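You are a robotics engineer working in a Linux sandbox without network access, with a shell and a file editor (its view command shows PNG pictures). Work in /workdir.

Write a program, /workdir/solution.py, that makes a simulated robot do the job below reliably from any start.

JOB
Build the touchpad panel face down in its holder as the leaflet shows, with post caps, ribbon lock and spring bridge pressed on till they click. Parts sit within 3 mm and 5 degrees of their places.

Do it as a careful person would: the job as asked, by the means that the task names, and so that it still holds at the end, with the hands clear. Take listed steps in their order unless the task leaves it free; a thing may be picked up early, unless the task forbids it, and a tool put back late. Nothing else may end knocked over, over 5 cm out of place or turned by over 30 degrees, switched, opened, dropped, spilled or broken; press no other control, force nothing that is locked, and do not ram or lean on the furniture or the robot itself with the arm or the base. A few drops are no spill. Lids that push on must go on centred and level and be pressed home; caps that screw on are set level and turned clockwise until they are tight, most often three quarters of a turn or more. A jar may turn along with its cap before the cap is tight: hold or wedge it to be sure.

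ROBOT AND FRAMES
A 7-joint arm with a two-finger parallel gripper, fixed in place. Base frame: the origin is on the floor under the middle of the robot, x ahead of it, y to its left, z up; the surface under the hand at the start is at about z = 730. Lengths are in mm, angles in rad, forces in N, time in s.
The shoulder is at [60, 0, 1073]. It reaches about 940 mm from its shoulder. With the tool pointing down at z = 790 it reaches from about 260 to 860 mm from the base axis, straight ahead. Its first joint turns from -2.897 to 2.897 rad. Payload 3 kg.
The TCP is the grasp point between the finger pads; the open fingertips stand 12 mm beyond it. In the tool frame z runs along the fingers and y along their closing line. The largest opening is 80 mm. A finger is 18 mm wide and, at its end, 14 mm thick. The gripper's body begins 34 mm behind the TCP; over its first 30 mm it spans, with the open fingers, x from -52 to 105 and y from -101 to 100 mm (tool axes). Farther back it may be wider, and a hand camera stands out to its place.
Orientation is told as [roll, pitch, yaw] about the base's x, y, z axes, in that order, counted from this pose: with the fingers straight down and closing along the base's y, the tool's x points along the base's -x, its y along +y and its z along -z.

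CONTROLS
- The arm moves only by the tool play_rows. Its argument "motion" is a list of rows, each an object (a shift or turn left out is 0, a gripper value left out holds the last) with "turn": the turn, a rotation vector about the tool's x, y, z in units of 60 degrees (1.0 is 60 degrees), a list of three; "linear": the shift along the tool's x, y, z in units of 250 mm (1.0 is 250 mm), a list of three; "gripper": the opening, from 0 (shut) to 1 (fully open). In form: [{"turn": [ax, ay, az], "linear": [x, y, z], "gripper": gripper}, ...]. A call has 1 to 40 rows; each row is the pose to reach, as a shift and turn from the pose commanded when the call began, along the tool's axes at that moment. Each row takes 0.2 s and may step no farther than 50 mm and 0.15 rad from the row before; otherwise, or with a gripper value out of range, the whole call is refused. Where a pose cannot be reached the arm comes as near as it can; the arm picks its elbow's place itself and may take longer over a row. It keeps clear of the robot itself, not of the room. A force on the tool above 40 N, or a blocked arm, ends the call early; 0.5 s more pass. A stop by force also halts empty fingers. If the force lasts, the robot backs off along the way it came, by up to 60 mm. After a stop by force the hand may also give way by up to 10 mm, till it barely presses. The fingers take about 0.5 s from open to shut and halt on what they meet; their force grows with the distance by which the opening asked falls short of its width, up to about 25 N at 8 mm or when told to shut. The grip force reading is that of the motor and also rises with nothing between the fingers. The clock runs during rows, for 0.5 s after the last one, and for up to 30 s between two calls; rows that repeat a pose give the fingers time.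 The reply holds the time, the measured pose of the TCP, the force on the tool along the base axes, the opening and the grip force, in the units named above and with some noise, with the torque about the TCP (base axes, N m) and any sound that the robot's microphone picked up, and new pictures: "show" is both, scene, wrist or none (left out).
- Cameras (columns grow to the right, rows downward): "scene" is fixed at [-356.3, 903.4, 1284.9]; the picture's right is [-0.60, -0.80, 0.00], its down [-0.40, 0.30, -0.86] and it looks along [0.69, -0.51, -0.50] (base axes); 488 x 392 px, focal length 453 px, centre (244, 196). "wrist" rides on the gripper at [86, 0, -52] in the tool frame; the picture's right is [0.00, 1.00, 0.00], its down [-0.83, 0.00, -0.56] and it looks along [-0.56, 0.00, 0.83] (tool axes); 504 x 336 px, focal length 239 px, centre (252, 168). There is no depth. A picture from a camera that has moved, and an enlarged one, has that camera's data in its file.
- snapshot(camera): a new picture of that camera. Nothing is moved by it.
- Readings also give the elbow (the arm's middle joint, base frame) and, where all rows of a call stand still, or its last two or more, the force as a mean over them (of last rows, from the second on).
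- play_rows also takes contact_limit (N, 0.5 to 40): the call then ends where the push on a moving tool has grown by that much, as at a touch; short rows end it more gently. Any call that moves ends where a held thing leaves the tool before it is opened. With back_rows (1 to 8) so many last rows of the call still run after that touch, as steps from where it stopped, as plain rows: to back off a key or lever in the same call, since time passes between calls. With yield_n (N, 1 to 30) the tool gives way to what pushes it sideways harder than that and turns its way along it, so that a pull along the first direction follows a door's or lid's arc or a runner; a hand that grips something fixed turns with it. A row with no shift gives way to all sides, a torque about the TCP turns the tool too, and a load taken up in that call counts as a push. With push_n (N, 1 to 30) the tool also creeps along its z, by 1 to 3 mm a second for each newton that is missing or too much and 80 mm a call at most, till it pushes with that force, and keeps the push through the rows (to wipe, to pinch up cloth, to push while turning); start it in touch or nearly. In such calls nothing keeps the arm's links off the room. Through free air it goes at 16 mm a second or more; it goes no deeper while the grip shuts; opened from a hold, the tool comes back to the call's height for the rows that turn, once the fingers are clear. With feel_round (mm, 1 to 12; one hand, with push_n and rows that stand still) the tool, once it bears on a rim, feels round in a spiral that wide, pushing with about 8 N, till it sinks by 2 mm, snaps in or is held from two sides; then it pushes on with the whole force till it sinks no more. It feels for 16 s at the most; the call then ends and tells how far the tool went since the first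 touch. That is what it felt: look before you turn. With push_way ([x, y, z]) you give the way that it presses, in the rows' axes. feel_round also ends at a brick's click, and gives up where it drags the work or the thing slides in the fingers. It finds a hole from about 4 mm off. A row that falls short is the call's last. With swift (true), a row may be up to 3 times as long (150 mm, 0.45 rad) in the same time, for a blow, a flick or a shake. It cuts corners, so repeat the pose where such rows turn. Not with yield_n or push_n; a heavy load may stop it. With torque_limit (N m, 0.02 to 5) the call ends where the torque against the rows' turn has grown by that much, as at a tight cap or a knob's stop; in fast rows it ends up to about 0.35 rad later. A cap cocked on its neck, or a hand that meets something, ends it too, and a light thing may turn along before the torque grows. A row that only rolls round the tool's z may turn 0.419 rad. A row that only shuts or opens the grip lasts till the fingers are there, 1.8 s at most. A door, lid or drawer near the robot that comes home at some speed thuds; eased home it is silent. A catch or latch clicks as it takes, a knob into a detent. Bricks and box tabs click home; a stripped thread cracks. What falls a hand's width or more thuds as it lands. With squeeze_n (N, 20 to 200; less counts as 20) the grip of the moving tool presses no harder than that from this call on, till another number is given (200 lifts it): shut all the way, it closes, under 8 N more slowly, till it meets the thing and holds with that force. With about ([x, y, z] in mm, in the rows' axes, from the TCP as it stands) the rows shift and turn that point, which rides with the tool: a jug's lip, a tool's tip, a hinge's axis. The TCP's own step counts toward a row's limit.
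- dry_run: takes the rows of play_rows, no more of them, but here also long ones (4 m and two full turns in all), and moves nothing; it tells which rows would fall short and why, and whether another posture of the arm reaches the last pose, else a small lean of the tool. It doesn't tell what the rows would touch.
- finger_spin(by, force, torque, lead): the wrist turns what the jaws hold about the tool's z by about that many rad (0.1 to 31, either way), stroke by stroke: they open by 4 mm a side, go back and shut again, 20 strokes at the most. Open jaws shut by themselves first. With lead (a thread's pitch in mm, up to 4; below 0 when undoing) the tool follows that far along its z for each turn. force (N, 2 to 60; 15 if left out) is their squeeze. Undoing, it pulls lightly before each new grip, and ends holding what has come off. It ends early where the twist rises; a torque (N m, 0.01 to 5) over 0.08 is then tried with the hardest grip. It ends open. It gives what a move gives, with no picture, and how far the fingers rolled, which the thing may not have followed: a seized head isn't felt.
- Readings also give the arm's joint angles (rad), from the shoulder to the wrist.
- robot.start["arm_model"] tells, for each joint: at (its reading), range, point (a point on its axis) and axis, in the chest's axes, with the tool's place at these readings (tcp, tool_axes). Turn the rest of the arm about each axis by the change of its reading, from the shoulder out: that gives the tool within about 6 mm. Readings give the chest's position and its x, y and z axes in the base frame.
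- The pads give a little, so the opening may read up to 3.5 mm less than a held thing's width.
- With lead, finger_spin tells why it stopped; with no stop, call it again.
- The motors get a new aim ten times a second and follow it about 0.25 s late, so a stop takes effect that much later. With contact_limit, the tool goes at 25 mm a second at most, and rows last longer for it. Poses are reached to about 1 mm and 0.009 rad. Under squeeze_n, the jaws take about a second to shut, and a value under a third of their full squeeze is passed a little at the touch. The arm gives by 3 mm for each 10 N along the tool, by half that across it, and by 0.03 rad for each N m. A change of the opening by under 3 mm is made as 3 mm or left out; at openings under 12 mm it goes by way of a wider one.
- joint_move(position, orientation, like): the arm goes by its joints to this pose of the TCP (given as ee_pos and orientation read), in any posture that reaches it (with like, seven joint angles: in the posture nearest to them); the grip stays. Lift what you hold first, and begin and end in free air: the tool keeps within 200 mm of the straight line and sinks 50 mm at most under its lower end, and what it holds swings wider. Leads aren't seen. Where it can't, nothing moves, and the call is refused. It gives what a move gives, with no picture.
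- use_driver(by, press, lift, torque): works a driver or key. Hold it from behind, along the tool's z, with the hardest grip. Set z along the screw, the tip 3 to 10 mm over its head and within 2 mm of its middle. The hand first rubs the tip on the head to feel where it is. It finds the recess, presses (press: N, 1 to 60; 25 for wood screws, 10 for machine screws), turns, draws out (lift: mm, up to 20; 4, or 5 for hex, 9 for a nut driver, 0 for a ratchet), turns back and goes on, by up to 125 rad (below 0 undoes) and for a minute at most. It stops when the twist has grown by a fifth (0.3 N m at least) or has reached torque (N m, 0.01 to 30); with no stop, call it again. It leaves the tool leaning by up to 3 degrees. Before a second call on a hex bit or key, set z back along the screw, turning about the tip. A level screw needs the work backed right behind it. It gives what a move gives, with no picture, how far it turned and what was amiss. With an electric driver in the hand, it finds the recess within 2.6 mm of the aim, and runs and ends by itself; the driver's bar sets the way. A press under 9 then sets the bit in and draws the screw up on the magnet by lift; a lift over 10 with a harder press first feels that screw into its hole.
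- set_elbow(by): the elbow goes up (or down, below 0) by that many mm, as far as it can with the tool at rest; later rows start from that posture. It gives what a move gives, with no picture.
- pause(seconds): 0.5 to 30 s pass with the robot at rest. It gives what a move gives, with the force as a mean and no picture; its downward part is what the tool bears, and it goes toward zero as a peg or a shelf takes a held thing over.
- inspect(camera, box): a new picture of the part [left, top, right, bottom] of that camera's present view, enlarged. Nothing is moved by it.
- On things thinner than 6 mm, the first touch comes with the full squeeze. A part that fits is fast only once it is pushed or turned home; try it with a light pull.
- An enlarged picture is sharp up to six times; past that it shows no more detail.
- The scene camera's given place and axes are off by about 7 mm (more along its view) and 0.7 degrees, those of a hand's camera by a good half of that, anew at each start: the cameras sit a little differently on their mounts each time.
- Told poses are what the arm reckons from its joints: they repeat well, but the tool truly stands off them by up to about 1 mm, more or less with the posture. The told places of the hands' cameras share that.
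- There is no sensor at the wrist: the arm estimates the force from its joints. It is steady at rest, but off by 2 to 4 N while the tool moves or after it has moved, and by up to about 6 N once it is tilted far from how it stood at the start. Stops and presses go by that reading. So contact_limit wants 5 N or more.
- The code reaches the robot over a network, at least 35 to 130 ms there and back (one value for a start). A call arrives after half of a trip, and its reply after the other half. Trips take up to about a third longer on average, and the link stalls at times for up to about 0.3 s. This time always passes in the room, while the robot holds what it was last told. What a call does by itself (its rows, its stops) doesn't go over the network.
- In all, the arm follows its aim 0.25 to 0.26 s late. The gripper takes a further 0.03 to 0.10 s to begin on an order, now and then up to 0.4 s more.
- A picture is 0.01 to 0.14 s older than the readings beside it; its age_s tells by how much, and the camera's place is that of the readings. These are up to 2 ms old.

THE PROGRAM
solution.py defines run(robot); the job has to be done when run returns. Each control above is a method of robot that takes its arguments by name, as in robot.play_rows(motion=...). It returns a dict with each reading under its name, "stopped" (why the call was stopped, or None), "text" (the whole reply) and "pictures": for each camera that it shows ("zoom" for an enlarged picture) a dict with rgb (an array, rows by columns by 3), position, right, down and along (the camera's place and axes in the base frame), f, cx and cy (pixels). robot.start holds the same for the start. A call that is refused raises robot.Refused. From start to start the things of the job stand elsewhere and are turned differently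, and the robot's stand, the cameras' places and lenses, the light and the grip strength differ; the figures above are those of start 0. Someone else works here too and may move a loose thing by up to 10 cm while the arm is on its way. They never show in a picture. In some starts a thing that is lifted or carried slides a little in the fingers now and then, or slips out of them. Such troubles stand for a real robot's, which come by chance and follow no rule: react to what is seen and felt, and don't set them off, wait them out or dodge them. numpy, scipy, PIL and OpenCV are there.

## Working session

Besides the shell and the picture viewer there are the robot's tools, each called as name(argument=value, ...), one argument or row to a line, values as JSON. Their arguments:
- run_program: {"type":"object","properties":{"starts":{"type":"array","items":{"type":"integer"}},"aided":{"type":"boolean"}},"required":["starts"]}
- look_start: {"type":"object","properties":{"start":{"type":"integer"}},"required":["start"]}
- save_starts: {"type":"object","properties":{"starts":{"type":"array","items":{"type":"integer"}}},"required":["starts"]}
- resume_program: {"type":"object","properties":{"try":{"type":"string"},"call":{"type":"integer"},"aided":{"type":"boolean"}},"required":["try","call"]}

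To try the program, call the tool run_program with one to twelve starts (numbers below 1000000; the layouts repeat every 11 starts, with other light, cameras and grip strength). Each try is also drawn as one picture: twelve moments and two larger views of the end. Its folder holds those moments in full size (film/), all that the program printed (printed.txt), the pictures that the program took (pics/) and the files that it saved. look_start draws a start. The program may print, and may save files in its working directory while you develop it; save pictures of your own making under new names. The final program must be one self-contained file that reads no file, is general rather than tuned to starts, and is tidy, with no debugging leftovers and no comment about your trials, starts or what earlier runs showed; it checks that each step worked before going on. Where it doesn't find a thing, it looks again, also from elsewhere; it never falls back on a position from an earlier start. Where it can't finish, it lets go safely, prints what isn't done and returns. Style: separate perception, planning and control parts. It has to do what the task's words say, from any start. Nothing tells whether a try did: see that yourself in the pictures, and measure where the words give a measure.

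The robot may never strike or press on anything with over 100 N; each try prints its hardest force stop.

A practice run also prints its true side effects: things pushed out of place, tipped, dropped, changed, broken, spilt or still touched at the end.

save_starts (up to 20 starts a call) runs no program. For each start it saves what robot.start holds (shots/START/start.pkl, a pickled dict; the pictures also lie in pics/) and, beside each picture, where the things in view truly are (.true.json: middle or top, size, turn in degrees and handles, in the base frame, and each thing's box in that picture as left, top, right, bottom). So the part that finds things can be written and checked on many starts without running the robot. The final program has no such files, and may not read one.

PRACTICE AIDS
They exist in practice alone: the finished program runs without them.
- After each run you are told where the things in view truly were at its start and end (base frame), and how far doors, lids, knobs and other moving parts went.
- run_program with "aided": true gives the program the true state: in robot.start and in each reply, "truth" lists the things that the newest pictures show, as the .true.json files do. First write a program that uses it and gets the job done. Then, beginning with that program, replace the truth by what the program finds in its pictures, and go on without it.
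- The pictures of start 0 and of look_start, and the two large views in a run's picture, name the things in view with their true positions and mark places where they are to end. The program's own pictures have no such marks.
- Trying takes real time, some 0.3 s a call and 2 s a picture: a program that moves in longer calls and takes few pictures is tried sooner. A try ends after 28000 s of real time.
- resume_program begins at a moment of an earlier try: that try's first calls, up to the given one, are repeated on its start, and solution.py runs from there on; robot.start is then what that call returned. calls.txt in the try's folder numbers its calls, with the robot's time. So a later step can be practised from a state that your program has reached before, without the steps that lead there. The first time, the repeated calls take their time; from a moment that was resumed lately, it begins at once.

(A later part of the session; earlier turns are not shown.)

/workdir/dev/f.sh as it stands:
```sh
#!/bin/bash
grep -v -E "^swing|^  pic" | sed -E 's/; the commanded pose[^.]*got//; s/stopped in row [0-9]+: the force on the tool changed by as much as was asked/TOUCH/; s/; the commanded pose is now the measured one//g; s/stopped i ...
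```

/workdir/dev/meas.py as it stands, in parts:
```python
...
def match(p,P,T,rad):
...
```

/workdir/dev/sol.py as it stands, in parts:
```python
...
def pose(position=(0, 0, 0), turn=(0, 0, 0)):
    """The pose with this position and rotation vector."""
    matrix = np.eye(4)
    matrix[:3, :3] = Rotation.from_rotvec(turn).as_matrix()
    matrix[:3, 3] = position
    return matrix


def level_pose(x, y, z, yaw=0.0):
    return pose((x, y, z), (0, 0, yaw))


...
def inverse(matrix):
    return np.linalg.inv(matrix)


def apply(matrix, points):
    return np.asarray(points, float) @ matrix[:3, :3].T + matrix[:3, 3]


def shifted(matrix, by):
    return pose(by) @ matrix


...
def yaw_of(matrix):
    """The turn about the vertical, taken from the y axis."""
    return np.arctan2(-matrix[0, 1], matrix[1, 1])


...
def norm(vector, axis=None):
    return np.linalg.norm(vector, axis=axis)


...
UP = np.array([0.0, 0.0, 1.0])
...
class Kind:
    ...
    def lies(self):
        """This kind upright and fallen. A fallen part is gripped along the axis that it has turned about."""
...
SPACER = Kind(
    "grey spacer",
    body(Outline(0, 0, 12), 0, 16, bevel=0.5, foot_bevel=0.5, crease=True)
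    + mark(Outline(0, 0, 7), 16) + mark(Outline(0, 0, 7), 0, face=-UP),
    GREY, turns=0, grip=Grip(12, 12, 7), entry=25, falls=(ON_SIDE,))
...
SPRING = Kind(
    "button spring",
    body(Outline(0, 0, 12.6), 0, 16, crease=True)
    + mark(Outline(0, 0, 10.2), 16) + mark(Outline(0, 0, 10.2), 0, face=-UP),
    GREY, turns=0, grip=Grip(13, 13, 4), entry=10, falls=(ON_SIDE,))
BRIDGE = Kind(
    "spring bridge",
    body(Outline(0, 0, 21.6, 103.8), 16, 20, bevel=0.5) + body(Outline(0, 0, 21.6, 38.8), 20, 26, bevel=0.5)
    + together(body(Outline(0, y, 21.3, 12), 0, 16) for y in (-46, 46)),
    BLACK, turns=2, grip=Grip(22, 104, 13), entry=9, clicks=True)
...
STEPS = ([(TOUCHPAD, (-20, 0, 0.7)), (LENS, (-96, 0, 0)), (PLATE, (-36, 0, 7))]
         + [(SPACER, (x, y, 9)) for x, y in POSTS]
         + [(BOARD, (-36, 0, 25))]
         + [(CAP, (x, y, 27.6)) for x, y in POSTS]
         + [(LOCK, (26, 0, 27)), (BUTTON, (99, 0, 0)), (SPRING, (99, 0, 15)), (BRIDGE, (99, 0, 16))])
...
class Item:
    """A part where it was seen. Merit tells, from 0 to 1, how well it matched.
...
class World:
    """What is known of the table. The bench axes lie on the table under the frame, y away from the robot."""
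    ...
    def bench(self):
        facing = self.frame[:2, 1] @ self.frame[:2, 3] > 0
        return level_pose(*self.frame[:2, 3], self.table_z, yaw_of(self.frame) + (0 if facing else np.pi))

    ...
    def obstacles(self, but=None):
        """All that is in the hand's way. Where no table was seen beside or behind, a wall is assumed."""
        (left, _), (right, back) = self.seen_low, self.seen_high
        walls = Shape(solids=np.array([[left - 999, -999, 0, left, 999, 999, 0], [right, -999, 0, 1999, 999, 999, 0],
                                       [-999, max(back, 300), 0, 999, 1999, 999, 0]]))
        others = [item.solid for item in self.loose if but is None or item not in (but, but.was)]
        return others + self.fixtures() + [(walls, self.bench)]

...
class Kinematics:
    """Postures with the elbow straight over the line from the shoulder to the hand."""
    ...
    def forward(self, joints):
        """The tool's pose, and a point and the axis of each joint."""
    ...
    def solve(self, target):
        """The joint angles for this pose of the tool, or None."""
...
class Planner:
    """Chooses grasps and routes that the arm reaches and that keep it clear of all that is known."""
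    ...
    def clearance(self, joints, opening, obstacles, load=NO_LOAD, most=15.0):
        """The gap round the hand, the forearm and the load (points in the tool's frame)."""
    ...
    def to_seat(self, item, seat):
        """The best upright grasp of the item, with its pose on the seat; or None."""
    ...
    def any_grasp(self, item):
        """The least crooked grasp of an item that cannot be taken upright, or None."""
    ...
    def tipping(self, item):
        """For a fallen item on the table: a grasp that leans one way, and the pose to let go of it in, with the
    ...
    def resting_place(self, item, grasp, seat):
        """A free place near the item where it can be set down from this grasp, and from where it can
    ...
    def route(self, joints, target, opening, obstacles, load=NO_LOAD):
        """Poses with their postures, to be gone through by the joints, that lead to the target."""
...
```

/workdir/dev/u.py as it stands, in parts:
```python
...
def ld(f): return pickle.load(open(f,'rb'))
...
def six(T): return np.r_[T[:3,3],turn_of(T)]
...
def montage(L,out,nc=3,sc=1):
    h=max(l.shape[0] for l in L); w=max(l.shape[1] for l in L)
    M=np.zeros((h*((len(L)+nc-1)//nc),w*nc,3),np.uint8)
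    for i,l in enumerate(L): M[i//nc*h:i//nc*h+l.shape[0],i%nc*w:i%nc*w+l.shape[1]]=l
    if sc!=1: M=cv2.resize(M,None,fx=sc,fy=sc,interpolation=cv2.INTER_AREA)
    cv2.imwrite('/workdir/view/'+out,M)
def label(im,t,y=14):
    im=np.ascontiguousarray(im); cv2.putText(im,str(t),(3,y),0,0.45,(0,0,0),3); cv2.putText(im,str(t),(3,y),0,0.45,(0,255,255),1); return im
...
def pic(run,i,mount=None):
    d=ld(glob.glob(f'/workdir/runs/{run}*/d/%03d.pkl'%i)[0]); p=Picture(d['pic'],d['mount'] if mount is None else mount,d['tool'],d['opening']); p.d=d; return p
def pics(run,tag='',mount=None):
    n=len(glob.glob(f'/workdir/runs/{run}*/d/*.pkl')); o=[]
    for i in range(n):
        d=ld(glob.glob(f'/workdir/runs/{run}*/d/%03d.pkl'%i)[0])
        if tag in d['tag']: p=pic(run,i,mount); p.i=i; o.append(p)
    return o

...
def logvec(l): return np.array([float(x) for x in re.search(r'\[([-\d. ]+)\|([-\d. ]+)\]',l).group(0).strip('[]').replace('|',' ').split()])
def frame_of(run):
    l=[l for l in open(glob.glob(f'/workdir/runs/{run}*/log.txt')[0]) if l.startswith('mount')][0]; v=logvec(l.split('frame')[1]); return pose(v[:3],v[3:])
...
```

```bash
cd /workdir/dev && cat > k1.py <<'E'
from u import *
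st=ld('../shots/0/start.pkl'); K=Kinematics(st)
def world_at(run,i):
    p=pic(run,i); F=frame_of(run); W=World(level_pose(*F[:3,3],yaw_of(F)),(0,0,0))
    l=[l for l in open(glob.glob(f'/workdir/runs/{run}*/log.txt')[0]) if l.startswith('leaflet')][0]; v=logvec(l)
    W.leaflet=W.bench@pose(v[:3],v[3:]); a=re.findall(r'\[ *([-\d.]+) +([-\d.]+) *\]',l); W.seen_low,W.seen_high=np.array(a[-2],float),np.array(a[-1],float)
    return W,Planner(K,W,p.d['mount']),p
if __name__=='__main__':
    W,pl,p=world_at('021_start66',59)
    W.built=[Item(k,W.frame@pose(s)) for k,s in STEPS[:5]]
    kind=SPACER.lies[1]
    it=Item(kind,level_pose(209,423,W.table_z,np.radians(-15))@kind.lie)
    for yaw in (-15,75):
        it=Item(kind,level_pose(209,423,W.table_z,np.radians(yaw))@kind.lie)
        r=pl.tipping(it)
        if r is None: print('none'); continue
        g,place=r; a=it.pose@g.tool; a=shifted(a,3*UP)@pose((0,0,-45)); b=shifted(place@inverse(g.held),35*UP)
        qa,qb=K.solve(a),K.solve(b); print(six(a),six(b),qa,qb,qa-qb,sep='\n')
        for u_ in np.linspace(0,1,11):
            q=qa+u_*(qb-qa); T=K.forward(q)[0]; print(round(u_,1),T[:3,3].round(),round(pl.clearance(q,11,W.obstacles(),most=60),1))
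        q=qb+[-0.05, -0.15, 0.02, 0.46, -0.03, -0.91, -0.01]; print(six(K.forward(q)[0]))
        print([ (six(v).round(1),j) for v,j in pl.route(qa,b,11,W.obstacles(),apply(g.held,kind.shape.skin))])
E
python3 k1.py
```

```text
[228.184 417.86  788.174  -3.003   0.395   0.609]
[205.05  424.059 779.864   2.813  -0.37    1.107]
[ 1.128  0.366  0.     2.428  0.789  0.57  -2.471]
[ 1.436  0.446  0.     2.367 -1.132  0.843 -0.442]
[-0.308 -0.081  0.     0.061  1.921 -0.274 -2.028]
0.0 [228. 418. 788.] 38.4
0.1 [214. 414. 784.] 44.3
0.2 [203. 409. 780.] 48.6
0.3 [195. 403. 776.] 42.7
0.4 [190. 398. 773.] 36.9
0.5 [189. 394. 771.] 30.6
0.6 [190. 393. 770.] 26.5
0.7 [194. 394. 771.] 27.1
0.8 [198. 400. 772.] 32.2
0.9 [202. 410. 776.] 41.9
1.0 [205. 424. 780.] 43.2
[ 16.341 316.363 769.443  -3.083   0.188   0.095]
[(array([205. , 424.1, 779.9,   2.8,  -0.4,   1.1]), array([ 1.436,  0.446,  0.   ,  2.367, -1.132,  0.843, -0.442]))]
[217.997 456.579 778.516   1.511  -1.969   0.595]
[208.395 420.743 781.001  -1.707   2.224   0.346]
[ 1.252  0.72   0.     1.807 -0.039  1.364 -0.033]
[ 1.189  0.444  0.     2.717 -0.115 -0.42  -0.006]
[ 0.063  0.276  0.    -0.91   0.075  1.784 -0.028]
0.0 [218. 456. 779.] 21.4
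0.1 [222. 457. 761.] 12.1
0.2 [225. 458. 747.] 7.9
0.3 [227. 458. 737.] 9.7
0.4 [228. 457. 731.] 9.3
0.5 [227. 455. 730.] 11.2
0.6 [226. 452. 732.] 16.8
0.7 [223. 447. 738.] 26.0
0.8 [219. 440. 749.] 36.3
0.9 [214. 432. 763.] 37.5
1.0 [208. 421. 781.] 42.2
[167.572 328.148 924.748  -1.343   1.8     0.783]
[(array([213.2, 438.6, 819.8,   1.8,  -2.4,   0.2]), array([ 1.237,  0.305,  0.   ,  2.39 , -0.022,  0.621, -0.054])), (array([208.4, 420.7, 781. ,  -1.7,   2.2,   0.3]), array([ 1.189,  0.444,  0.   ,  2.717, -0.115, -0.42 , -0.006]))]
```

```bash
cd /workdir/runs && sed -n 618,680p 021_start67/log.txt | cut -c1-220; echo ------; sed -n 322,342p 021_start61/log.txt | cut -c1-260; echo -----; sed -n 215,232p 021_start63/log.txt | cut -c1-220
```

```text
swing 1408.4 None 
  pic 146 grey spacer table
again grey spacer 16 [((3.1), (0.72), ([0.78, 0.86, 1.  , 1.  , 1.  , 4.5 ])), ((3.2), (0.72), ([0.78, 0.86, 1.  , 1.  , 1.  , 4.5 ]))]
coil 0.235
examined button spring [2.7 0.3 0.0|0.000 0.000 0.000] False T(0.8 -0.3 0.3 yaw 0 tilt 0)
fetch button spring  [469. -60.   0.]
swing 1410.5 None 
  pic 147 button spring table
again grey spacer 16 [((0.3), (0.74), ([0.8 , 0.85, 1.  , 1.  , 1.  , 4.62])), ((0.3), (0.74), ([0.8 , 0.85, 1.  , 1.  , 1.  , 4.62]))]
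coil 0.248
examined button spring [0.3 0.0 0.0|0.000 0.000 -0.000] True T(0.5 -0.3 0.3 yaw 0 tilt 0)
take 1417.5 [-0.3 0.5 -0.6|0.000 0.004 -0.001] 12.8 17.5 None
swing 1421.5 None 
swing 1423.2 the force on the tool passed its limit at 61 N (the readings are from after the stop); the commanded pose is now the measured one [0.0, -0.06, 0.01, 0.08, -0.01, -0.03, 0.1]
FAIL the arm was stopped on its way
swing 1427.3 None 
set down [-0.7 0.0 -0.0|0.000 0.000 -0.003] [400. -60.  -6.] 0.0
swing 1438.0 None 
  pic 148 comb
combed [([400.0, -59.0, 2.0], 0.0, 0.76)]
swing 1442.0 None 
  pic 149 close
swing 1445.7 None 
  pic 150 close
identified [400. -59.   2.] 0.0 0.61 (0.74, 190, 0.84, 1.0) T(0.8 -0.7 0.5 yaw 0 tilt 0)
fetch button spring  [400. -59.   0.]
swing 1451.6 None 
  pic 151 button spring table
again grey spacer 16 [((0.5), (0.66), ([0.71, 0.84, 1.  , 1.  , 1.  , 4.61])), ((0.5), (0.66), ([0.71, 0.84, 1.  , 1.  , 1.  , 4.61]))]
coil 0.285
examined button spring [-0.5 -0.2 0.0|0.000 0.000 0.000] True T(1.3 -0.5 0.3 yaw 0 tilt 0)
take 1458.9 [-0.3 0.1 -0.6|0.000 -0.002 0.001] 13.0 17.3 None
  pic 152 button spring gripped
held [0.1 0.1 -0.3|-0.000 -0.000 0.000] 0.68 71 T(-1.4 -0.5 -1.0 yaw 0 tilt 0)
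swing 1463.4 None 
  pic 153 button spring hand
held [-0.3 -0.1 -0.4|-0.001 -0.020 -0.000] 0.68 71 T(-0.7 -0.1 -0.7 yaw 0 tilt 0)
local frame [-0.2 -0.6 -0.1|-0.000 0.000 0.000] 1.0 19
hover 1469.9 [0.4 -0.3 13.0|-0.001 -0.000 0.000] F [0.2, 2.3, 1.0] 13.0  stops so far: 1, the hardest at 61 N
lower 1471.4 [0.7 -0.6 8.9|-0.001 -0.000 0.000] F [-0.4, -0.5, 0.4] 13.0 stopped in row 4: the force on the tool changed by as much as was asked; the commanded pose now lies on the row's line, as far along as the tool go
feel 1474.8 [0.5 0.9 -3.0|-0.002 -0.005 -0.002] F [-2.1, 1.4, 2.3] 13.0 stopped in row 4: it sank and bears again, or is held from two sides; the commanded pose is now the measured one the tool went since the first touch
  pic 154 button spring placed
placed [-0.6 0.9 -0.4|-0.000 -0.001 0.000] 0.78 96 1.0 0.95 0 T(0.6 1.5 0.3 yaw 0 tilt 0)
STEP spring bridge (99, 0, 16) 1479.9
fetch spring bridge  [226. -58.   0.]
swing 1481.8 None 
  pic 155 spring bridge table
again spring bridge 130 [((1.4), (0.92), ([0.97, 0.91, 0.99, 1.  , 1.  , 1.47])), ((1.4), (0.91), ([0.96, 0.91, 0.99, 1.  , 1.  , 1.47]))]
examined spring bridge [-0.4 1.4 0.0|0.000 0.000 0.001] True T(0.0 0.3 0.3 yaw -0 tilt 0)
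take 1488.8 [0.2 -0.4 0.1|-0.004 -0.002 -0.001] 21.4 25.3 None
  pic 156 spring bridge gripped
held [-0.6 -0.0 1.2|0.003 -0.001 -0.002] 0.92 100 T(0.0 -0.5 -0.1 yaw -0 tilt 0)
swing 1492.3 None 
  pic 157 spring bridge hand
held [-0.6 -0.1 1.2|0.003 0.003 -0.001] 0.9 100 T(-0.6 -0.9 0.0 yaw -0 tilt 1)
local frame [-0.5 -0.3 -0.0|-0.000 0.000 0.002] 0.97 64
hover 1497.0 [-0.4 -0.2 11.9|0.001 -0.005 0.002] F [-0.2, -0.1, 0.2] 21.4  stops so far: 1, the hardest at 61 N
lower 1498.8 [-0.4 -1.0 1.8|0.001 -0.005 0.002] F [-0.8, 2.1, 3.9] 21.4 stopped in row 6: the force on the tool changed by as much as was asked; the commanded pose now lies on the row's line, as far along as the tool got
push 1501.0 [-0.5 -0.7 0.6|-0.003 -0.005 0.002] F [-10.7, -3.6, 27.1] 21.4  heard: snap stops so far: 1, the hardest at 61 N
  pic 158 spring bridge placed
placed [-0.5 -0.8 -0.4|0.000 -0.001 0.003] 0.93 123 1.0 0.98 0 T(1.1 0.2 0.3 yaw -0 tilt 0)
  pic 159 end
END 1509.2
------
swing 646.3 None 
  pic 90 close
swing 649.9 None 
  pic 91 close
identified [146.  33.   6.] 1.57 0.29 (0.43, 114, 0.65, 1.0) T(-122.0 15.2 11.7 yaw -106 tilt 0)
swing 656.6 None 
  pic 92 close
swing 660.1 None 
  pic 93 close
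identified [-125.  -52.   15.] 1.56 0.43 (0.53, 167, 0.83, 1.0) T(10.4 3.7 2.8 yaw 61 tilt 0)
recover ([0.0, 0.0, 0.0, 0.0, 0.0, 3.0], 4.0)
swing 692.4 None 
take 698.6 [-0.0 0.2 -0.3|-0.001 -0.000 0.007] 9.1 33.2 None
DROPPED grey spacer stopped in row 1: the force on the tool passed its limit at 83 N (the readings are from after the stop); the commanded pose is now the measured one [-123.169  -55.749   26.983]
FAIL the grey spacer slipped out of the fingers
swing 704.9 None 
  pic 94 comb
  pic 95 comb
  pic 96 comb
  pic 97 comb
  pic 98 comb
-----
swing 423.8 None 
  pic 69 close
swing 427.2 None 
  pic 70 close
identified [-146.  -18.    6.] 1.57 0.34 (0.47, 124, 0.73, 1.0) T(-79.9 -97.1 -5.4 yaw -143 tilt 90)
swing 434.1 None 
  pic 71 close
swing 437.6 None 
  pic 72 close
identified [-129.   42.   14.] 1.58 0.47 (0.6, 139, 0.82, 1.0) T(-140.8 -80.3 -13.2 yaw -17 tilt 90)
recover ([2.88, 0.0, 18.0, 0.12, 0.0, 0.0], 4.9)
swing 469.8 None 
take 479.7 [0.2 -0.1 -0.1|-0.004 -0.001 -0.000] 8.6 27.5 stopped in row 1: the force on the tool passed its limit at 49 N (the readings are from after the stop); the commanded pose is now the measured one
swing 483.3 None 
set down [-0.0 0.3 3.2|0.002 -0.001 0.004] [-224.   33.    0.] 1.57
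swing 493.5 None 
  pic 73 comb
  pic 74 comb
```

```bash
cd /workdir/dev && cat > k2.py <<'E'
from k1 import *
run='021_start67'
W,pl,p=world_at(run,147)
print(W.seen_low,W.seen_high,six(inverse(W.bench)@W.leaflet))
for t in p.d['truth']: print(t['name'],apply(inverse(W.bench),t['centre']).round(),t['size'],t.get('tilt'))
print(six(inverse(W.bench)@p.d['tool']),p.d['q'])
montage([label(pic(run,i).rgb[:,:,::-1],i) for i in (147,148,149,150)],'a.png',2)
E
python3 k2.py; sed -n 600,618p ../runs/021_start67/log.txt | cut -c1-200; grep -n "stock" ../runs/021_start67/log.txt | cut -c1-250
```

```text
[-802.373 -251.548] [542.276 420.711] [ 13.1   196.7     0.      0.      0.      0.015]
display lens [-96.  -0.  13.] [26.0, 66.0, 14.0] 0
touchpad [-20.  -0.  22.] [106.0, 70.0, 31.0] 0
backing plate [-36.   0.  20.] [186.0, 104.0, 13.0] 0
circuit board [-35.  -0.  43.] [186.0, 104.0, 24.0] 0
grey spacer [50. 43. 23.] [12.0, 12.0, 16.0] 0
grey spacer [-121.   43.   23.] [12.0, 12.0, 16.0] 0
grey spacer [-120.  -43.   23.] [12.0, 12.0, 16.0] 0
grey spacer [ 50. -43.  23.] [12.0, 12.0, 16.0] 0
door button [99. -1. 18.] [42.0, 72.0, 25.0] 0
button spring [470. -60.   8.] [14.0, 14.0, 16.0] 0
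post cap [-121.   43.   40.] [14.0, 14.0, 12.0] 0
post cap [ 49. -44.  40.] [14.0, 14.0, 12.0] 0
post cap [-121.  -43.   40.] [14.0, 14.0, 12.0] 0
post cap [49. 43. 40.] [14.0, 14.0, 12.0] 0
ribbon lock [27. -0. 40.] [20.0, 38.0, 14.0] 0
spring bridge [225. -59.  13.] [22.0, 104.0, 26.0] 0
[468.742 -59.319  81.     -0.412   3.111  -0.002] [-0.007  0.86  -0.005  1.452  0.002  0.826  0.508]
swing 1372.9 None 
  pic 142 door button table
again door button 16 [((0.5), (0.82), ([0.88, 0.89, 0.99, 1.  , 1.  , 3.02]))]
examined door button [-0.4 0.3 0.0|0.000 0.000 -0.000] True T(-0.4 -0.8 0.5 yaw 0 tilt 0)
take 1379.6 [0.5 -0.1 -0.4|-0.000 -0.002 -0.007] 27.3 25.0 None
  pic 143 door button gripped
held [-0.6 -0.1 -1.0|-0.003 -0.016 0.005] 0.8 116 T(-0.0 -0.3 -0.9 yaw -0 tilt 0)
swing 1386.5 None 
  pic 144 door button hand
held [0.5 -0.0 -1.2|-0.003 -0.025 0.003] 0.73 119 T(0.8 -0.2 -1.0 yaw -0 tilt 0)
local frame [0.6 -0.4 -0.2|-0.001 0.001 -0.000] 0.93 97
hover 1392.7 [-0.2 -0.6 6.0|-0.001 0.003 0.001] F [-2.0, 1.0, 1.0] 27.3  
lower 1394.0 [-0.1 -0.6 3.7|-0.001 0.003 0.001] F [-2.2, 0.2, -0.3] 27.3 stopped in row 3: the force on the tool changed by as much as was asked; the commanded pose now lies on the row's line, as far 
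feel 1401.1 [0.1 1.6 -0.3|-0.005 0.006 -0.000] F [-0.3, 3.8, 2.7] 27.1 stopped in row 4: it sank and bears again, or is held from two sides; the commanded pose is now the measured one the tool went si
  pic 145 door button placed
placed [0.8 -0.3 -0.2|0.003 0.002 -0.004] 0.73 196 1.0 0.71 0 T(-0.6 0.1 0.8 yaw -0 tilt 0)
STEP button spring (99, 0, 15) 1406.0
fetch grey spacer  [467. -62.   0.]
swing 1408.4 None 
25:stock backing plate [([-391.0, 123.0], (0.84))]
26:stock circuit board [([-187.0, -154.0], (0.82))]
27:stock touchpad [([217.0, 91.0], (0.93))]
28:stock door button [([372.0, 111.0], (0.9))]
29:stock spring bridge [([226.0, -58.0], (0.81))]
30:stock display lens [([-356.0, -35.0], (0.73))]
31:stock ribbon lock [([381.0, -101.0], (0.98))]
32:stock post cap [([45.0, -112.0], (0.72)), ([400.0, -198.0], (0.77)), ([-17.0, -165.0], (0.62)), ([5.0, 83.0], (0.43))]
33:stock grey spacer [([-249.0, -40.0], (0.77)), ([-2.0, 156.0], (0.7)), ([123.0, -218.0], (0.71)), ([94.0, -146.0], (0.66)), ([467.0, -62.0], (0.68))]
```

View /workdir/view/a.png

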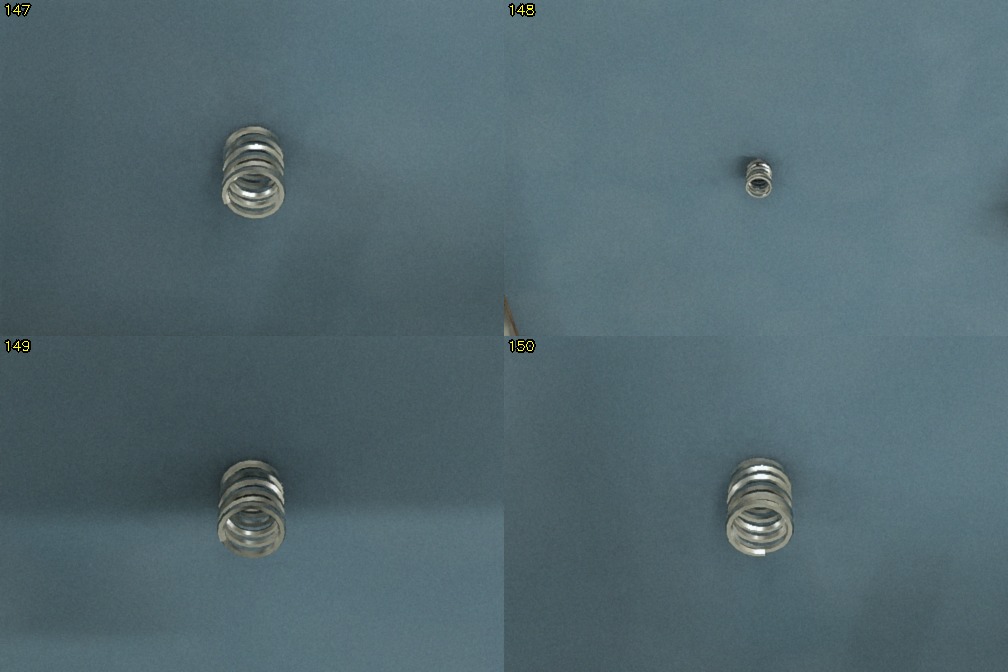

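```bash
cd /workdir/dev && cat >> k2.py <<'E'
W.built=[Item(k,W.frame@pose(s)) for k,s in STEPS[:14]]
it=Item(SPRING,W.bench@level_pose(469,-60,0)); W.loose=[it,Item(BRIDGE,W.bench@level_pose(226,-58,0,0))]
print('seat',pl.to_seat(it,W.frame@pose((99,0,15))))
a=p.d['tool']@pose((0,0,20)); 
g=pl.any_grasp(it); print(g.dbg)
place=pl.resting_place(it,g,W.frame@pose((99,0,15))); print(six(inverse(W.bench)@place))
b=shifted(place@inverse(g.held),35*UP); qa=K.solve(a); W.loose.remove(it)
r=pl.route(qa,b,13,W.obstacles(),apply(g.held,SPRING.shape.skin))
q0=qa
for v,q1 in r:
    print('leg',q0,q1)
    for u_ in np.linspace(0,1,9):
        q=q0+u_*(q1-q0); T=K.forward(q)[0]; print(round(u_,1),(inverse(W.bench)@T)[:3,3].round(),round(yaw_of(inverse(W.bench)@T),2),round(pl.clearance(q,11,W.obstacles(),most=60),1))
    q0=q1
E
python3 k2.py | tail -26
```

```text
post cap [49. 43. 40.] [14.0, 14.0, 12.0] 0
ribbon lock [27. -0. 40.] [20.0, 38.0, 14.0] 0
spring bridge [225. -59.  13.] [22.0, 104.0, 26.0] 0
[468.742 -59.319  81.     -0.412   3.111  -0.002] [-0.007  0.86  -0.005  1.452  0.002  0.826  0.508]
seat (Grasp(tool=array([[-0.966, -0.259,  0.   ,  0.   ],
       [-0.259,  0.966,  0.   ,  0.   ],
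       [ 0.   ,  0.   , -1.   , 16.   ],
       [ 0.   ,  0.   ,  0.   ,  1.   ]]), held=array([[-0.966, -0.259, -0.   , -0.   ],
       [-0.259,  0.966,  0.   ,  0.   ],
       [-0.   , -0.   , -1.   , 16.   ],
       [ 0.   ,  0.   ,  0.   ,  1.   ]]), width=13, opening=np.float64(27.0)), array([[  0.865,  -0.502,   0.   , 560.371],
       [  0.502,   0.865,   0.   , 293.565],
       [  0.   ,   0.   ,   1.   , 750.7  ],
       [  0.   ,   0.   ,   0.   ,   1.   ]]))
([4.84, 0.0, 0.0, 0.0, 0.0, 0.0], 0.7)
[400.    -60.      0.      0.      0.      0.071]
leg [-0.013  0.9    0.     1.439 -0.004  0.801  0.511] [0.057 0.786 0.    1.687 0.    0.668 0.638]
0.0 [469. -59.  61.] 0.26 14.9
0.1 [460. -59.  60.] 0.26 23.8
0.2 [452. -58.  58.] 0.25 32.9
0.4 [443. -58.  57.] 0.24 42.0
0.5 [435. -58.  56.] 0.23 51.2
0.6 [426. -58.  55.] 0.23 60.0
0.8 [418. -59.  53.] 0.22 60.0
0.9 [409. -59.  52.] 0.21 60.0
1.0 [400. -60.  51.] 0.2 60.0
```

```bash
cd /workdir/runs && for s in 58 60; do echo "=== $s"; n=$(grep -n "INJECT" 021_start$s/log.txt | tail -1 | cut -d: -f1); sed -n "$n,\$p" 021_start$s/log.txt | ../dev/f.sh 170 | head -22; done
```

```text
=== 58
INJECT display lens 0.73 118
DROPPED display lens None [-125.762  -24.57    64.38 ]
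FAIL the display lens slipped out of the fingers
combed [[-122.0, 25.0, 10.0], 3.14, 0.6, [-171.0, -61.0, 1.0], 3.14, 0.56, [-117.0, -28.0, 9.0], 0.39, 0.47, [-88.0, -54.0, 16.0], 1.57, 0.37]
identified [-122.   20.   10.] 3.14 0.46 0.53, 250, 0.88, 1.0 T-90.8 -24.6 -8.9 yaw -1 tilt 0
recover [1.57, 0.0, 18.0, 0.18, 0.0, 0.0], 6.0
take 161.0 [0.5 0.3 -0.3|0.001 -0.002 -0.000] 0.0 7.0 None
FAIL the display lens could not be gripped
combed [[-50.0, 202.0, 1.0], 0.0, 0.64, [-90.0, 200.0, 2.0], 0.48, 0.59, [-121.0, 25.0, 10.0], 3.14, 0.51, [-87.0, 46.0, 16.0], 1.57, 0.49, [-121.0, -26.0, 16.0], 1.57, 0
identified [-53. 201.   2.] 0.01 0.7 0.86, 155, 0.87, 1.0 T-267.3 -103.4 -0.8 yaw -89 tilt 0
FAIL the display lens cannot be reached
combed [[46.0, 197.0, 1.0], 0.4, 0.55, [-82.0, 196.0, 7.0], 1.57, 0.53, [6.0, 49.0, 10.0], 3.14, 0.4]
identified [ 50. 199.   1.] 0.0 0.65 0.92, 75, 0.87, 1.0 T-338.9 -28.6 0.7 yaw -88 tilt 0
FAIL the display lens cannot be reached
combed [[103.0, 48.0, 10.0], 0.0, 0.66, [146.0, 192.0, 6.0], 2.84, 0.59]
identified [103.  45.  11.] 1.2 0.46 0.65, 199, 0.87, 0.85 T-267.0 117.2 -9.9 yaw -92 tilt 0
FAIL the fallen display lens cannot be reached
combed [[194.0, 190.0, 3.0], 0.7, 0.57, [59.0, 54.0, 21.0], 1.12, 0.5, [133.0, 9.0, 16.0], 1.57, 0.48, [104.0, 42.0, 17.0], 0.5, 0.44, [113.0, -47.0, 13.0], 0.39, 0.43, [
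identified [183. 191.   1.] 3.14 0.69 0.9, 138, 0.82, 1.0 T-427.0 71.7 0.6 yaw -88 tilt 0
FAIL the fallen display lens cannot be reached
combed [[142.0, 193.0, 1.0], 3.14, 0.71, [209.0, 210.0, -0.0], 0.26, 0.28]
identified [151. 195.   0.] 0.01 0.69 0.97, 71, 0.89, 1.0 T-406.9 45.4 1.1 yaw -88 tilt 0
=== 60
INJECT door button 0.72 183
DROPPED door button None [121.451   2.172  82.074]
FAIL the door button slipped out of the fingers
placed [0.0 0.0 0.0|0.000 0.000 0.000] 0.31 197 1.0 0.28 0 T75.2 -67.2 -6.1 yaw -0 tilt 138
placed [0.0 0.0 0.0|0.000 0.000 0.000] 0.35 392 1.0 0.28 0 T75.2 -67.2 -6.1 yaw -0 tilt 138
combed [[205.0, 159.0, 6.0], 0.0, 0.69, [94.0, 42.0, 11.0], 0.43, 0.39, [190.0, -0.0, 10.0], 0.7, 0.35, [119.0, -48.0, 17.0], 0.62, 0.29]
identified [205. 160.   6.] 0.0 0.67 1.0, 72, 0.79, 1.0 T-112.9 -106.6 -0.1 yaw -88 tilt 138
FAIL the door button cannot be reached
combed [[37.0, 166.0, 14.0], 0.42, 0.5, [221.0, 179.0, 6.0], 0.0, 0.46, [107.0, 42.0, 19.0], 0.37, 0.27]
identified [ 38. 165.  16.] 0.1 0.54 0.76, 129, 0.98, 0.85 T2.4 -227.8 -10.2 yaw -84 tilt 138
FAIL the fallen door button cannot be reached
combed [[67.0, 167.0, 9.0], 0.38, 0.55]
identified [ 67. 172.   6.] 0.0 0.0 0.0, 0, 0.97, 1.0 T-22.9 -211.6 -0.1 yaw 88 tilt 138
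combed [[-33.0, 172.0, 10.0], 0.34, 0.57, [75.0, 170.0, 6.0], 0.31, 0.34]
identified [-52. 172.   6.] 0.0 0.54 1.0, 36, 0.82, 1.0 T61.3 -295.5 -0.1 yaw -88 tilt 138
FAIL the door button cannot be reached
combed [[-142.0, 176.0, 7.0], 0.63, 0.57, [-98.0, 172.0, 10.0], 0.46, 0.51]
identified [-142.  171.   15.] 0.13 0.56 0.83, 158, 0.84, 0.85 T125.8 -358.9 -8.9 yaw 86 tilt 138
FAIL the fallen door button cannot be reached
combed []
combed [[-156.0, 211.0, -3.0], 0.4, 0.44, [-16.0, 168.0, 17.0], 0.5, 0.43]
identified [-160.  200.    6.] 0.0 0.48 1.0, 36, 0.63, 1.0 T118.2 -391.9 -0.1 yaw -2 tilt 138
```

```bash
cd /workdir/runs && for s in 64 66; do echo "=== $s"; n=$(grep -n "INJECT" 021_start$s/log.txt | tail -1 | cut -d: -f1); sed -n "$n,\$p" 021_start$s/log.txt | grep -v "^combed" | ../dev/f.sh 150 | head -26; done
```

```text
=== 64
INJECT ribbon lock 0.87 129
DROPPED ribbon lock None [19.439  4.465 78.55 ]
FAIL the ribbon lock slipped out of the fingers
placed [-1.7 -0.3 -3.1|0.001 -0.002 -0.000] 0.41 90 1.0 0.0 0 T16.8 -56.9 -22.5 yaw -0 tilt 0
placed [-0.2 1.1 4.8|-0.000 0.001 0.001] 0.43 264 1.0 0.0 0 T16.8 -56.9 -22.5 yaw -0 tilt 0
identified [ 78. -28.  10.] 0.0 0.73 0.91, 203, 0.81, 1.0 T-0.3 0.0 1.1 yaw 0 tilt 0
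recover [3.14, 0.0, 24.0, -0.06, 0.0, 0.0], 4.6
take 952.3 [0.1 -0.1 -15.5|0.001 -0.000 -0.001] 79.6 0.0 TOUCH
FAIL the ribbon lock could not be gripped
identified [ 78. -28.  10.] 0.0 0.73 0.91, 203, 0.81, 1.0 T-0.2 0.0 1.0 yaw -0 tilt 0
recover [3.14, 0.0, 18.0, -0.06, 0.0, 0.0], 4.6
take 1004.3 [-0.3 0.2 -16.1|-0.000 -0.000 -0.001] 65.5 0.0 TOUCH
FAIL the ribbon lock could not be gripped
identified [ 78. -28.  10.] 0.0 0.71 0.89, 203, 0.8, 1.0 T-0.3 0.1 0.9 yaw -0 tilt 0
recover [3.14, 0.0, 18.0, -0.06, 0.0, 0.0], 4.5
take 1056.5 [-0.9 -0.3 -15.7|-0.001 0.001 -0.003] 65.5 0.0 TOUCH
FAIL the ribbon lock could not be gripped
identified [ 78. -28.  10.] 0.0 0.74 0.93, 203, 0.8, 1.0 T-0.3 -0.2 1.0 yaw 0 tilt 0
recover [3.14, 0.0, 24.0, -0.06, 0.0, 0.0], 4.7
take 1108.2 [-0.1 0.1 -15.0|-0.004 -0.004 0.002] 79.6 0.0 TOUCH
FAIL the ribbon lock could not be gripped
identified [ 78. -28.  10.] 0.0 0.72 0.89, 204, 0.82, 1.0 T-0.5 -0.3 1.1 yaw -0 tilt 0
recover [3.14, 0.0, 24.0, -0.06, 0.0, 0.0], 4.6
take 1159.8 [-0.4 -0.1 -15.3|0.001 0.002 0.000] 79.6 0.0 TOUCH
FAIL the ribbon lock could not be gripped
identified [ 78. -28.  10.] 0.0 0.69 0.87, 203, 0.8, 1.0 T0.6 -0.3 1.1 yaw -0 tilt 0
=== 66
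INJECT post cap 0.89 115
DROPPED post cap None [-129.183   53.18    76.037]
FAIL the post cap slipped out of the fingers
placed [-0.0 -0.0 3.2|0.000 0.000 -0.000] 0.25 72 1.0 0.0 0 T12.3 -56.9 0.2 yaw 0 tilt 90
placed [-0.0 -0.0 3.2|0.000 0.000 -0.000] 0.15 161 1.0 0.0 0 T12.3 -56.9 0.2 yaw 0 tilt 90
identified [-72.  11.  33.] 1.57 0.57 0.75, 163, 0.75, 1.0 T0.4 0.0 0.5 yaw 90 tilt 90
recover [0.0, -0.1, -18.0, 0.0, 0.25, 0.0], 5.7
take 736.6 [-0.6 0.1 -0.1|0.000 -0.001 -0.002] 33.4 30.1 None
FAIL the post cap could not be gripped
identified [-78.  20.  33.] 1.57 0.54 0.78, 120, 0.71, 1.0 T0.8 -0.2 1.2 yaw 90 tilt 90
recover [3.27, 0.0, 18.0, 0.06, 0.0, 0.0], 5.0
take 793.1 [-0.9 -0.4 -0.3|0.000 0.005 0.001] 27.1 32.1 None
FAIL the post cap could not be gripped
identified [-79.  21.  33.] 1.57 0.56 0.81, 114, 0.7, 1.0 T0.3 -0.3 0.7 yaw 90 tilt 90
recover [3.01, 0.0, 18.0, 0.06, 0.0, 0.0], 4.3
take 852.2 [-0.4 0.4 -0.9|-0.006 0.001 -0.001] 24.3 32.1 None
FAIL the post cap could not be gripped
identified [-82.  21.  33.] 1.57 0.52 0.79, 110, 0.64, 1.0 T1.8 0.1 1.2 yaw -90 tilt 90
recover [6.02, 0.0, 6.0, 0.0, 0.0, 0.0], 4.0
take 911.8 [0.0 0.0 -0.2|-0.002 0.006 0.000] 19.0 31.7 None
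FAIL the post cap could not be gripped
identified [-77.  23.  33.] 1.57 0.56 0.78, 120, 0.73, 1.0 T-0.3 0.3 1.0 yaw 90 tilt 90
recover [3.14, 0.1, 24.0, 0.06, 0.25, 0.0], 5.3
take 968.4 [0.2 0.9 -0.5|0.001 0.000 -0.001] 13.8 32.3 None
DROPPED post cap stopped in row 5: the held thing left the tool [-98.207  41.313  89.637]
FAIL the post cap slipped out of the fingers
```

```bash
cd /workdir/runs && for s in 68; do echo "=== $s"; n=$(grep -n "INJECT" 021_start$s/log.txt | tail -1 | cut -d: -f1); sed -n "$n,\$p" 021_start$s/log.txt | grep -v "^combed" | ../dev/f.sh 150 | head -24; done; echo; echo "all identifications: merit, error"; grep -h "^identified" 021_start*/log.txt | python3 -c "
import sys,re,numpy as np
T=[];F=[]
for l in sys.stdin:
    m=re.match(r'identified \[(.*?)\] ([\d.]+) ([\d.]+) \((.*?)\) T\((.*?) yaw',l)
    if not m: continue
    e=np.linalg.norm([float(x) for x in m.group(5).split()]); (T if e<6 else F).append(float(m.group(3)))
print('true',len(T),np.percentile(T,[0,5,10,25,50,75])); print('false',len(F),np.percentile(F,[25,50,75,90,100]))"
```

```text
=== 68

all identifications: merit, error
true 184 [0.34 0.55 0.58 0.67 0.7  0.76]
false 89 [0.28  0.33  0.46  0.544 0.7  ]sed: -e expression #1, char 1: unknown command: ','
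```

```bash
cd /workdir/runs && n=$(grep -n "STEP backing" 021_start68/log.txt | tail -1 | cut -d: -f1); sed -n "$n,\$p" 021_start68/log.txt | grep -v "^combed" | ../dev/f.sh 150 | head -24; grep -n "pic" 021_start64/log.txt | tail -8 | head -5;  cd ../dev; python3 - <<'E'
from u import *
a=pics('021_start64','close'); b=pics('021_start66','close'); c=pics('021_start68','close')
b=[p for p in b if 720<p.d['t']<800]
montage([label(p.rgb[:,:,::-1],p.i) for p in a[-2:]+b[:2]+c[:2]],'a.png',2)
E
```

```text
STEP backing plate -36, 0, 7 116.7
fetch backing plate [0.0, 0.3, 0.0, 0.0, 0.0, 0.0], 1.5 [-377.   87.    0.]
again backing plate 130 [0.4, 0.84, [1.  , 0.92, 0.95, 0.83, 1.  , 1.26], 0.5, 0.84, [1.  , 0.92, 0.95, 0.83, 1.  , 1.26], 0.5, 0.84, [1.  , 0.92, 0.9
examined backing plate [-0.6 -0.2 0.0|0.000 0.000 -0.004] True T0.0 -0.6 0.3 yaw -0 tilt 0
take 130.0 [-0.7 -0.1 -0.5|-0.002 -0.004 -0.000] 27.7 28.6 None
set down [-0.4 -0.2 0.1|0.001 0.002 0.003] [-340.   40.   -6.] 0.0
fetch backing plate  [-340.   40.    0.]
again backing plate 130 [0.3, 0.87, [1.  , 0.91, 0.99, 0.83, 1.  , 1.25], 0.4, 0.87, [1.  , 0.91, 0.99, 0.83, 1.  , 1.25], 0.4, 0.86, [1.  , 0.91, 0.9
examined backing plate [-0.5 0.2 0.0|0.000 0.000 -0.006] True T0.2 -0.4 0.3 yaw 0 tilt 0
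take 150.4 [-0.0 0.0 -0.1|0.000 0.000 0.004] 27.7 28.7 None
held [0.4 0.0 -0.0|-0.001 0.003 -0.004] 0.97 211 T-0.1 -0.2 -0.3 yaw 0 tilt 0
DROPPED backing plate the held thing left the tool [-289.911   54.679   63.581]
FAIL the backing plate slipped out of the fingers
identified [-306.   49.   10.] 0.17 0.77 0.98, 664, 0.91, 0.85 T0.7 0.6 -0.5 yaw -1 tilt 10
recover [0.0, 0.0, 0.0, 0.0, 0.0, 0.0], 0.8
take 184.5 [0.2 -0.6 -0.9|-0.001 0.001 0.000] 27.7 28.5 None
set down [-1.6 0.2 -11.6|-0.002 -0.002 -0.006] [-300.   40.   -6.] 0.0
identified [-301.   40.   12.] 0.12 0.77 0.97, 664, 0.92, 0.85 T0.4 0.4 -0.6 yaw -0 tilt 7
recover [0.0, 0.0, 0.0, 0.0, 0.0, 0.0], 0.6
take 223.5 [0.1 -0.7 -0.8|0.005 0.002 0.001] 27.7 28.3 None
set down [-1.6 0.5 -11.4|-0.000 -0.002 0.001] [-300.   40.   -6.] 0.0
identified [-301.   40.   12.] 0.12 0.76 0.97, 664, 0.92, 0.85 T0.7 0.5 -0.4 yaw -0 tilt 7
recover [0.0, 0.0, 0.0, 0.0, 0.0, 0.0], 0.6
take 260.9 [-0.1 -0.1 0.4|-0.000 -0.001 -0.000] 27.7 28.8 None
545:  pic 154 close
552:  pic 155 comb
555:  pic 156 close
557:  pic 157 close
564:  pic 158 comb
```

View /workdir/view/a.png

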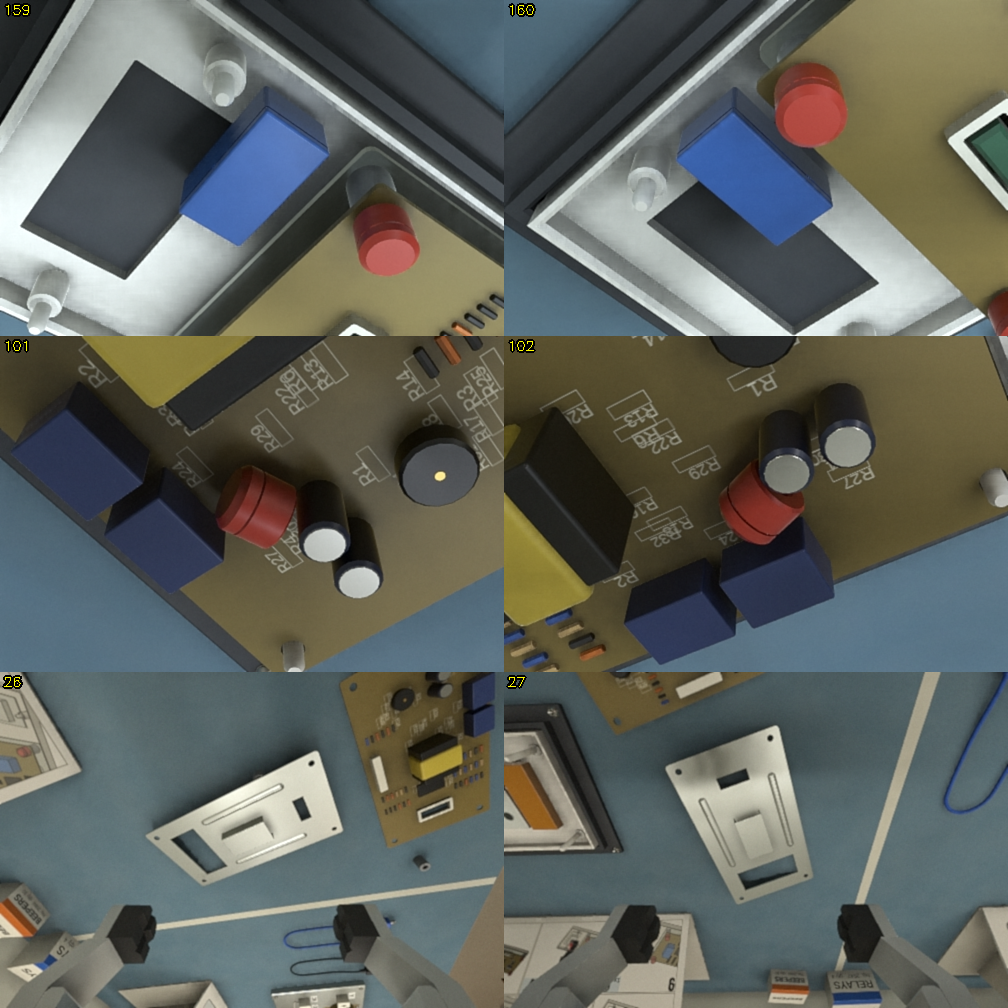

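```bash
cd /workdir/runs && for f in 01[0-9]_start*/log.txt 02*_start*/log.txt; do python3 - "$f" <<'E'
import sys,re
L=open(sys.argv[1]).read().split('\n'); last=''; inj=False; seq=[]
for l in L:
    if l.startswith('fetch') or l.startswith('recover'): last=l[:90]; seq=[]; inj=False
    if l.startswith('INJECT'): inj=True
    if l.split(' ')[0] in('swing','take','hover','lower','feel','push','held'): seq.append(l.split(' ')[0])
    if l.startswith('DROPPED') and not inj: print(sys.argv[1][:11],last[:70],'|',' '.join(seq[seq.index('take'):] if 'take' in seq else seq),'|',re.sub(r'stopped in row|the held thing left the tool','',l[8:])[:80])
E
done; ls -d 01[0-9]_start* 02*_start* | cut -c1-3 | uniq -c | tr '\n' ' '
```

```text
016_start28 fetch button spring  [467.  35.   0.] | take held swing | button spring ; the commanded pose is now the measured one [631.1 235.7 816.2]
016_start29 fetch backing plate ([4.71, 0.3, 0.0, 0.0], 2.1) [-334.   90.    0.] | take | backing plate  5: ; the commanded pose is now the measured one [314.2 789.4 792.
016_start29 fetch post cap  [397. -22.   0.] | take held swing | post cap ; the commanded pose is now the measured one [529.6 425.8 813.4]
017_start36 fetch display lens  [-342. -202.    0.] | take held swing | display lens ; the commanded pose is now the measured one [221.8 538.  800. ]
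017_start44 fetch backing plate  [-340.  100.    0.] | take held | backing plate  4: ; the commanded pose is now the measured one [248.1 743.7 794.
018_start49 fetch ribbon lock ([1.57, 0.0, 0.0, 0.0, 0.0, 0.0], 2.0) [ 55. 107.    | take | ribbon lock  5: ; the commanded pose is now the measured one [ 54.9   106.219  5
018_start51 fetch touchpad  [308. -24.   0.] | take held | touchpad  5: ; the commanded pose is now the measured one [301.845 -70.46   73.7
018_start55 fetch circuit board  [-334. -124.    0.] | take held | circuit board  5: ; the commanded pose is now the measured one [-334.875 -123.43
021_start61 recover ([0.0, 0.0, 0.0, 0.0, 0.0, 3.0], 4.0) | take | grey spacer  1: the force on the tool passed its limit at 83 N (the readings are
021_start62 recover ([6.15, -0.3, 0.0, 0.0, 0.0, 3.0], 4.1) | take | grey spacer  4: ; the commanded pose is now the measured one [-122.756  -51.187 
021_start62 fetch door button  [212. -64.   0.] | take swing | door button ; the commanded pose is now the measured one [163.554 -36.623  81.66
021_start63 fetch touchpad  [249.  -8.   0.] | take held swing | touchpad ; the commanded pose is now the measured one [42.894 -0.8   73.958]
021_start63 fetch circuit board  [-236. -169.    0.] | take | circuit board  5: ; the commanded pose is now the measured one [-236.061 -169.88
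021_start65 fetch display lens  [-366. -162.    0.] | take held swing | display lens ; the commanded pose is now the measured one [-115.543   -4.68    6
021_start65 fetch circuit board  [-279.  -90.    0.] | take held swing | circuit board ; the commanded pose is now the measured one [-53.668  -2.578  67.
021_start65 recover ([0.0, 0.0, 0.0, 0.0, 0.0, 0.0], 0.6) | take swing | post cap ; the commanded pose is now the measured one [-100.144 -160.761   43.16
021_start66 recover ([3.14, 0.1, 24.0, 0.06, 0.25, 0.0], 5.3) | take | post cap  5: ; the commanded pose is now the measured one [-98.207  41.313  89.6
021_start67 fetch display lens  [-356.  -35.    0.] | take held swing | display lens  3: ; the commanded pose is now the measured one [-95.993   0.074  
021_start67 fetch grey spacer  [-249.  -40.    0.] | take swing | grey spacer ; the commanded pose is now the measured one [-256.632  -45.875   64
021_start67 recover tip | take swing | ribbon lock ; the commanded pose is now the measured one [219.545  35.631  44.18
021_start68 fetch backing plate  [-340.   40.    0.] | take held swing | backing plate ; the commanded pose is now the measured one [-289.911   54.679   
021_start68 recover ([0.0, 0.0, 0.0, 0.0, 0.0, 0.0], 0.6) | take swing | backing plate None [-300.63    39.693   46.581]
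021_start68 recover ([0.0, 0.0, 0.0, 0.0, 0.0, 0.0], 0.6) | take | backing plate  4: ; the commanded pose is now the measured one [-306.029   40.29
      1 010       1 011       1 012       1 013       1 014       1 015      11 016      12 017      11 018       1 019       1 020      11 021 
```

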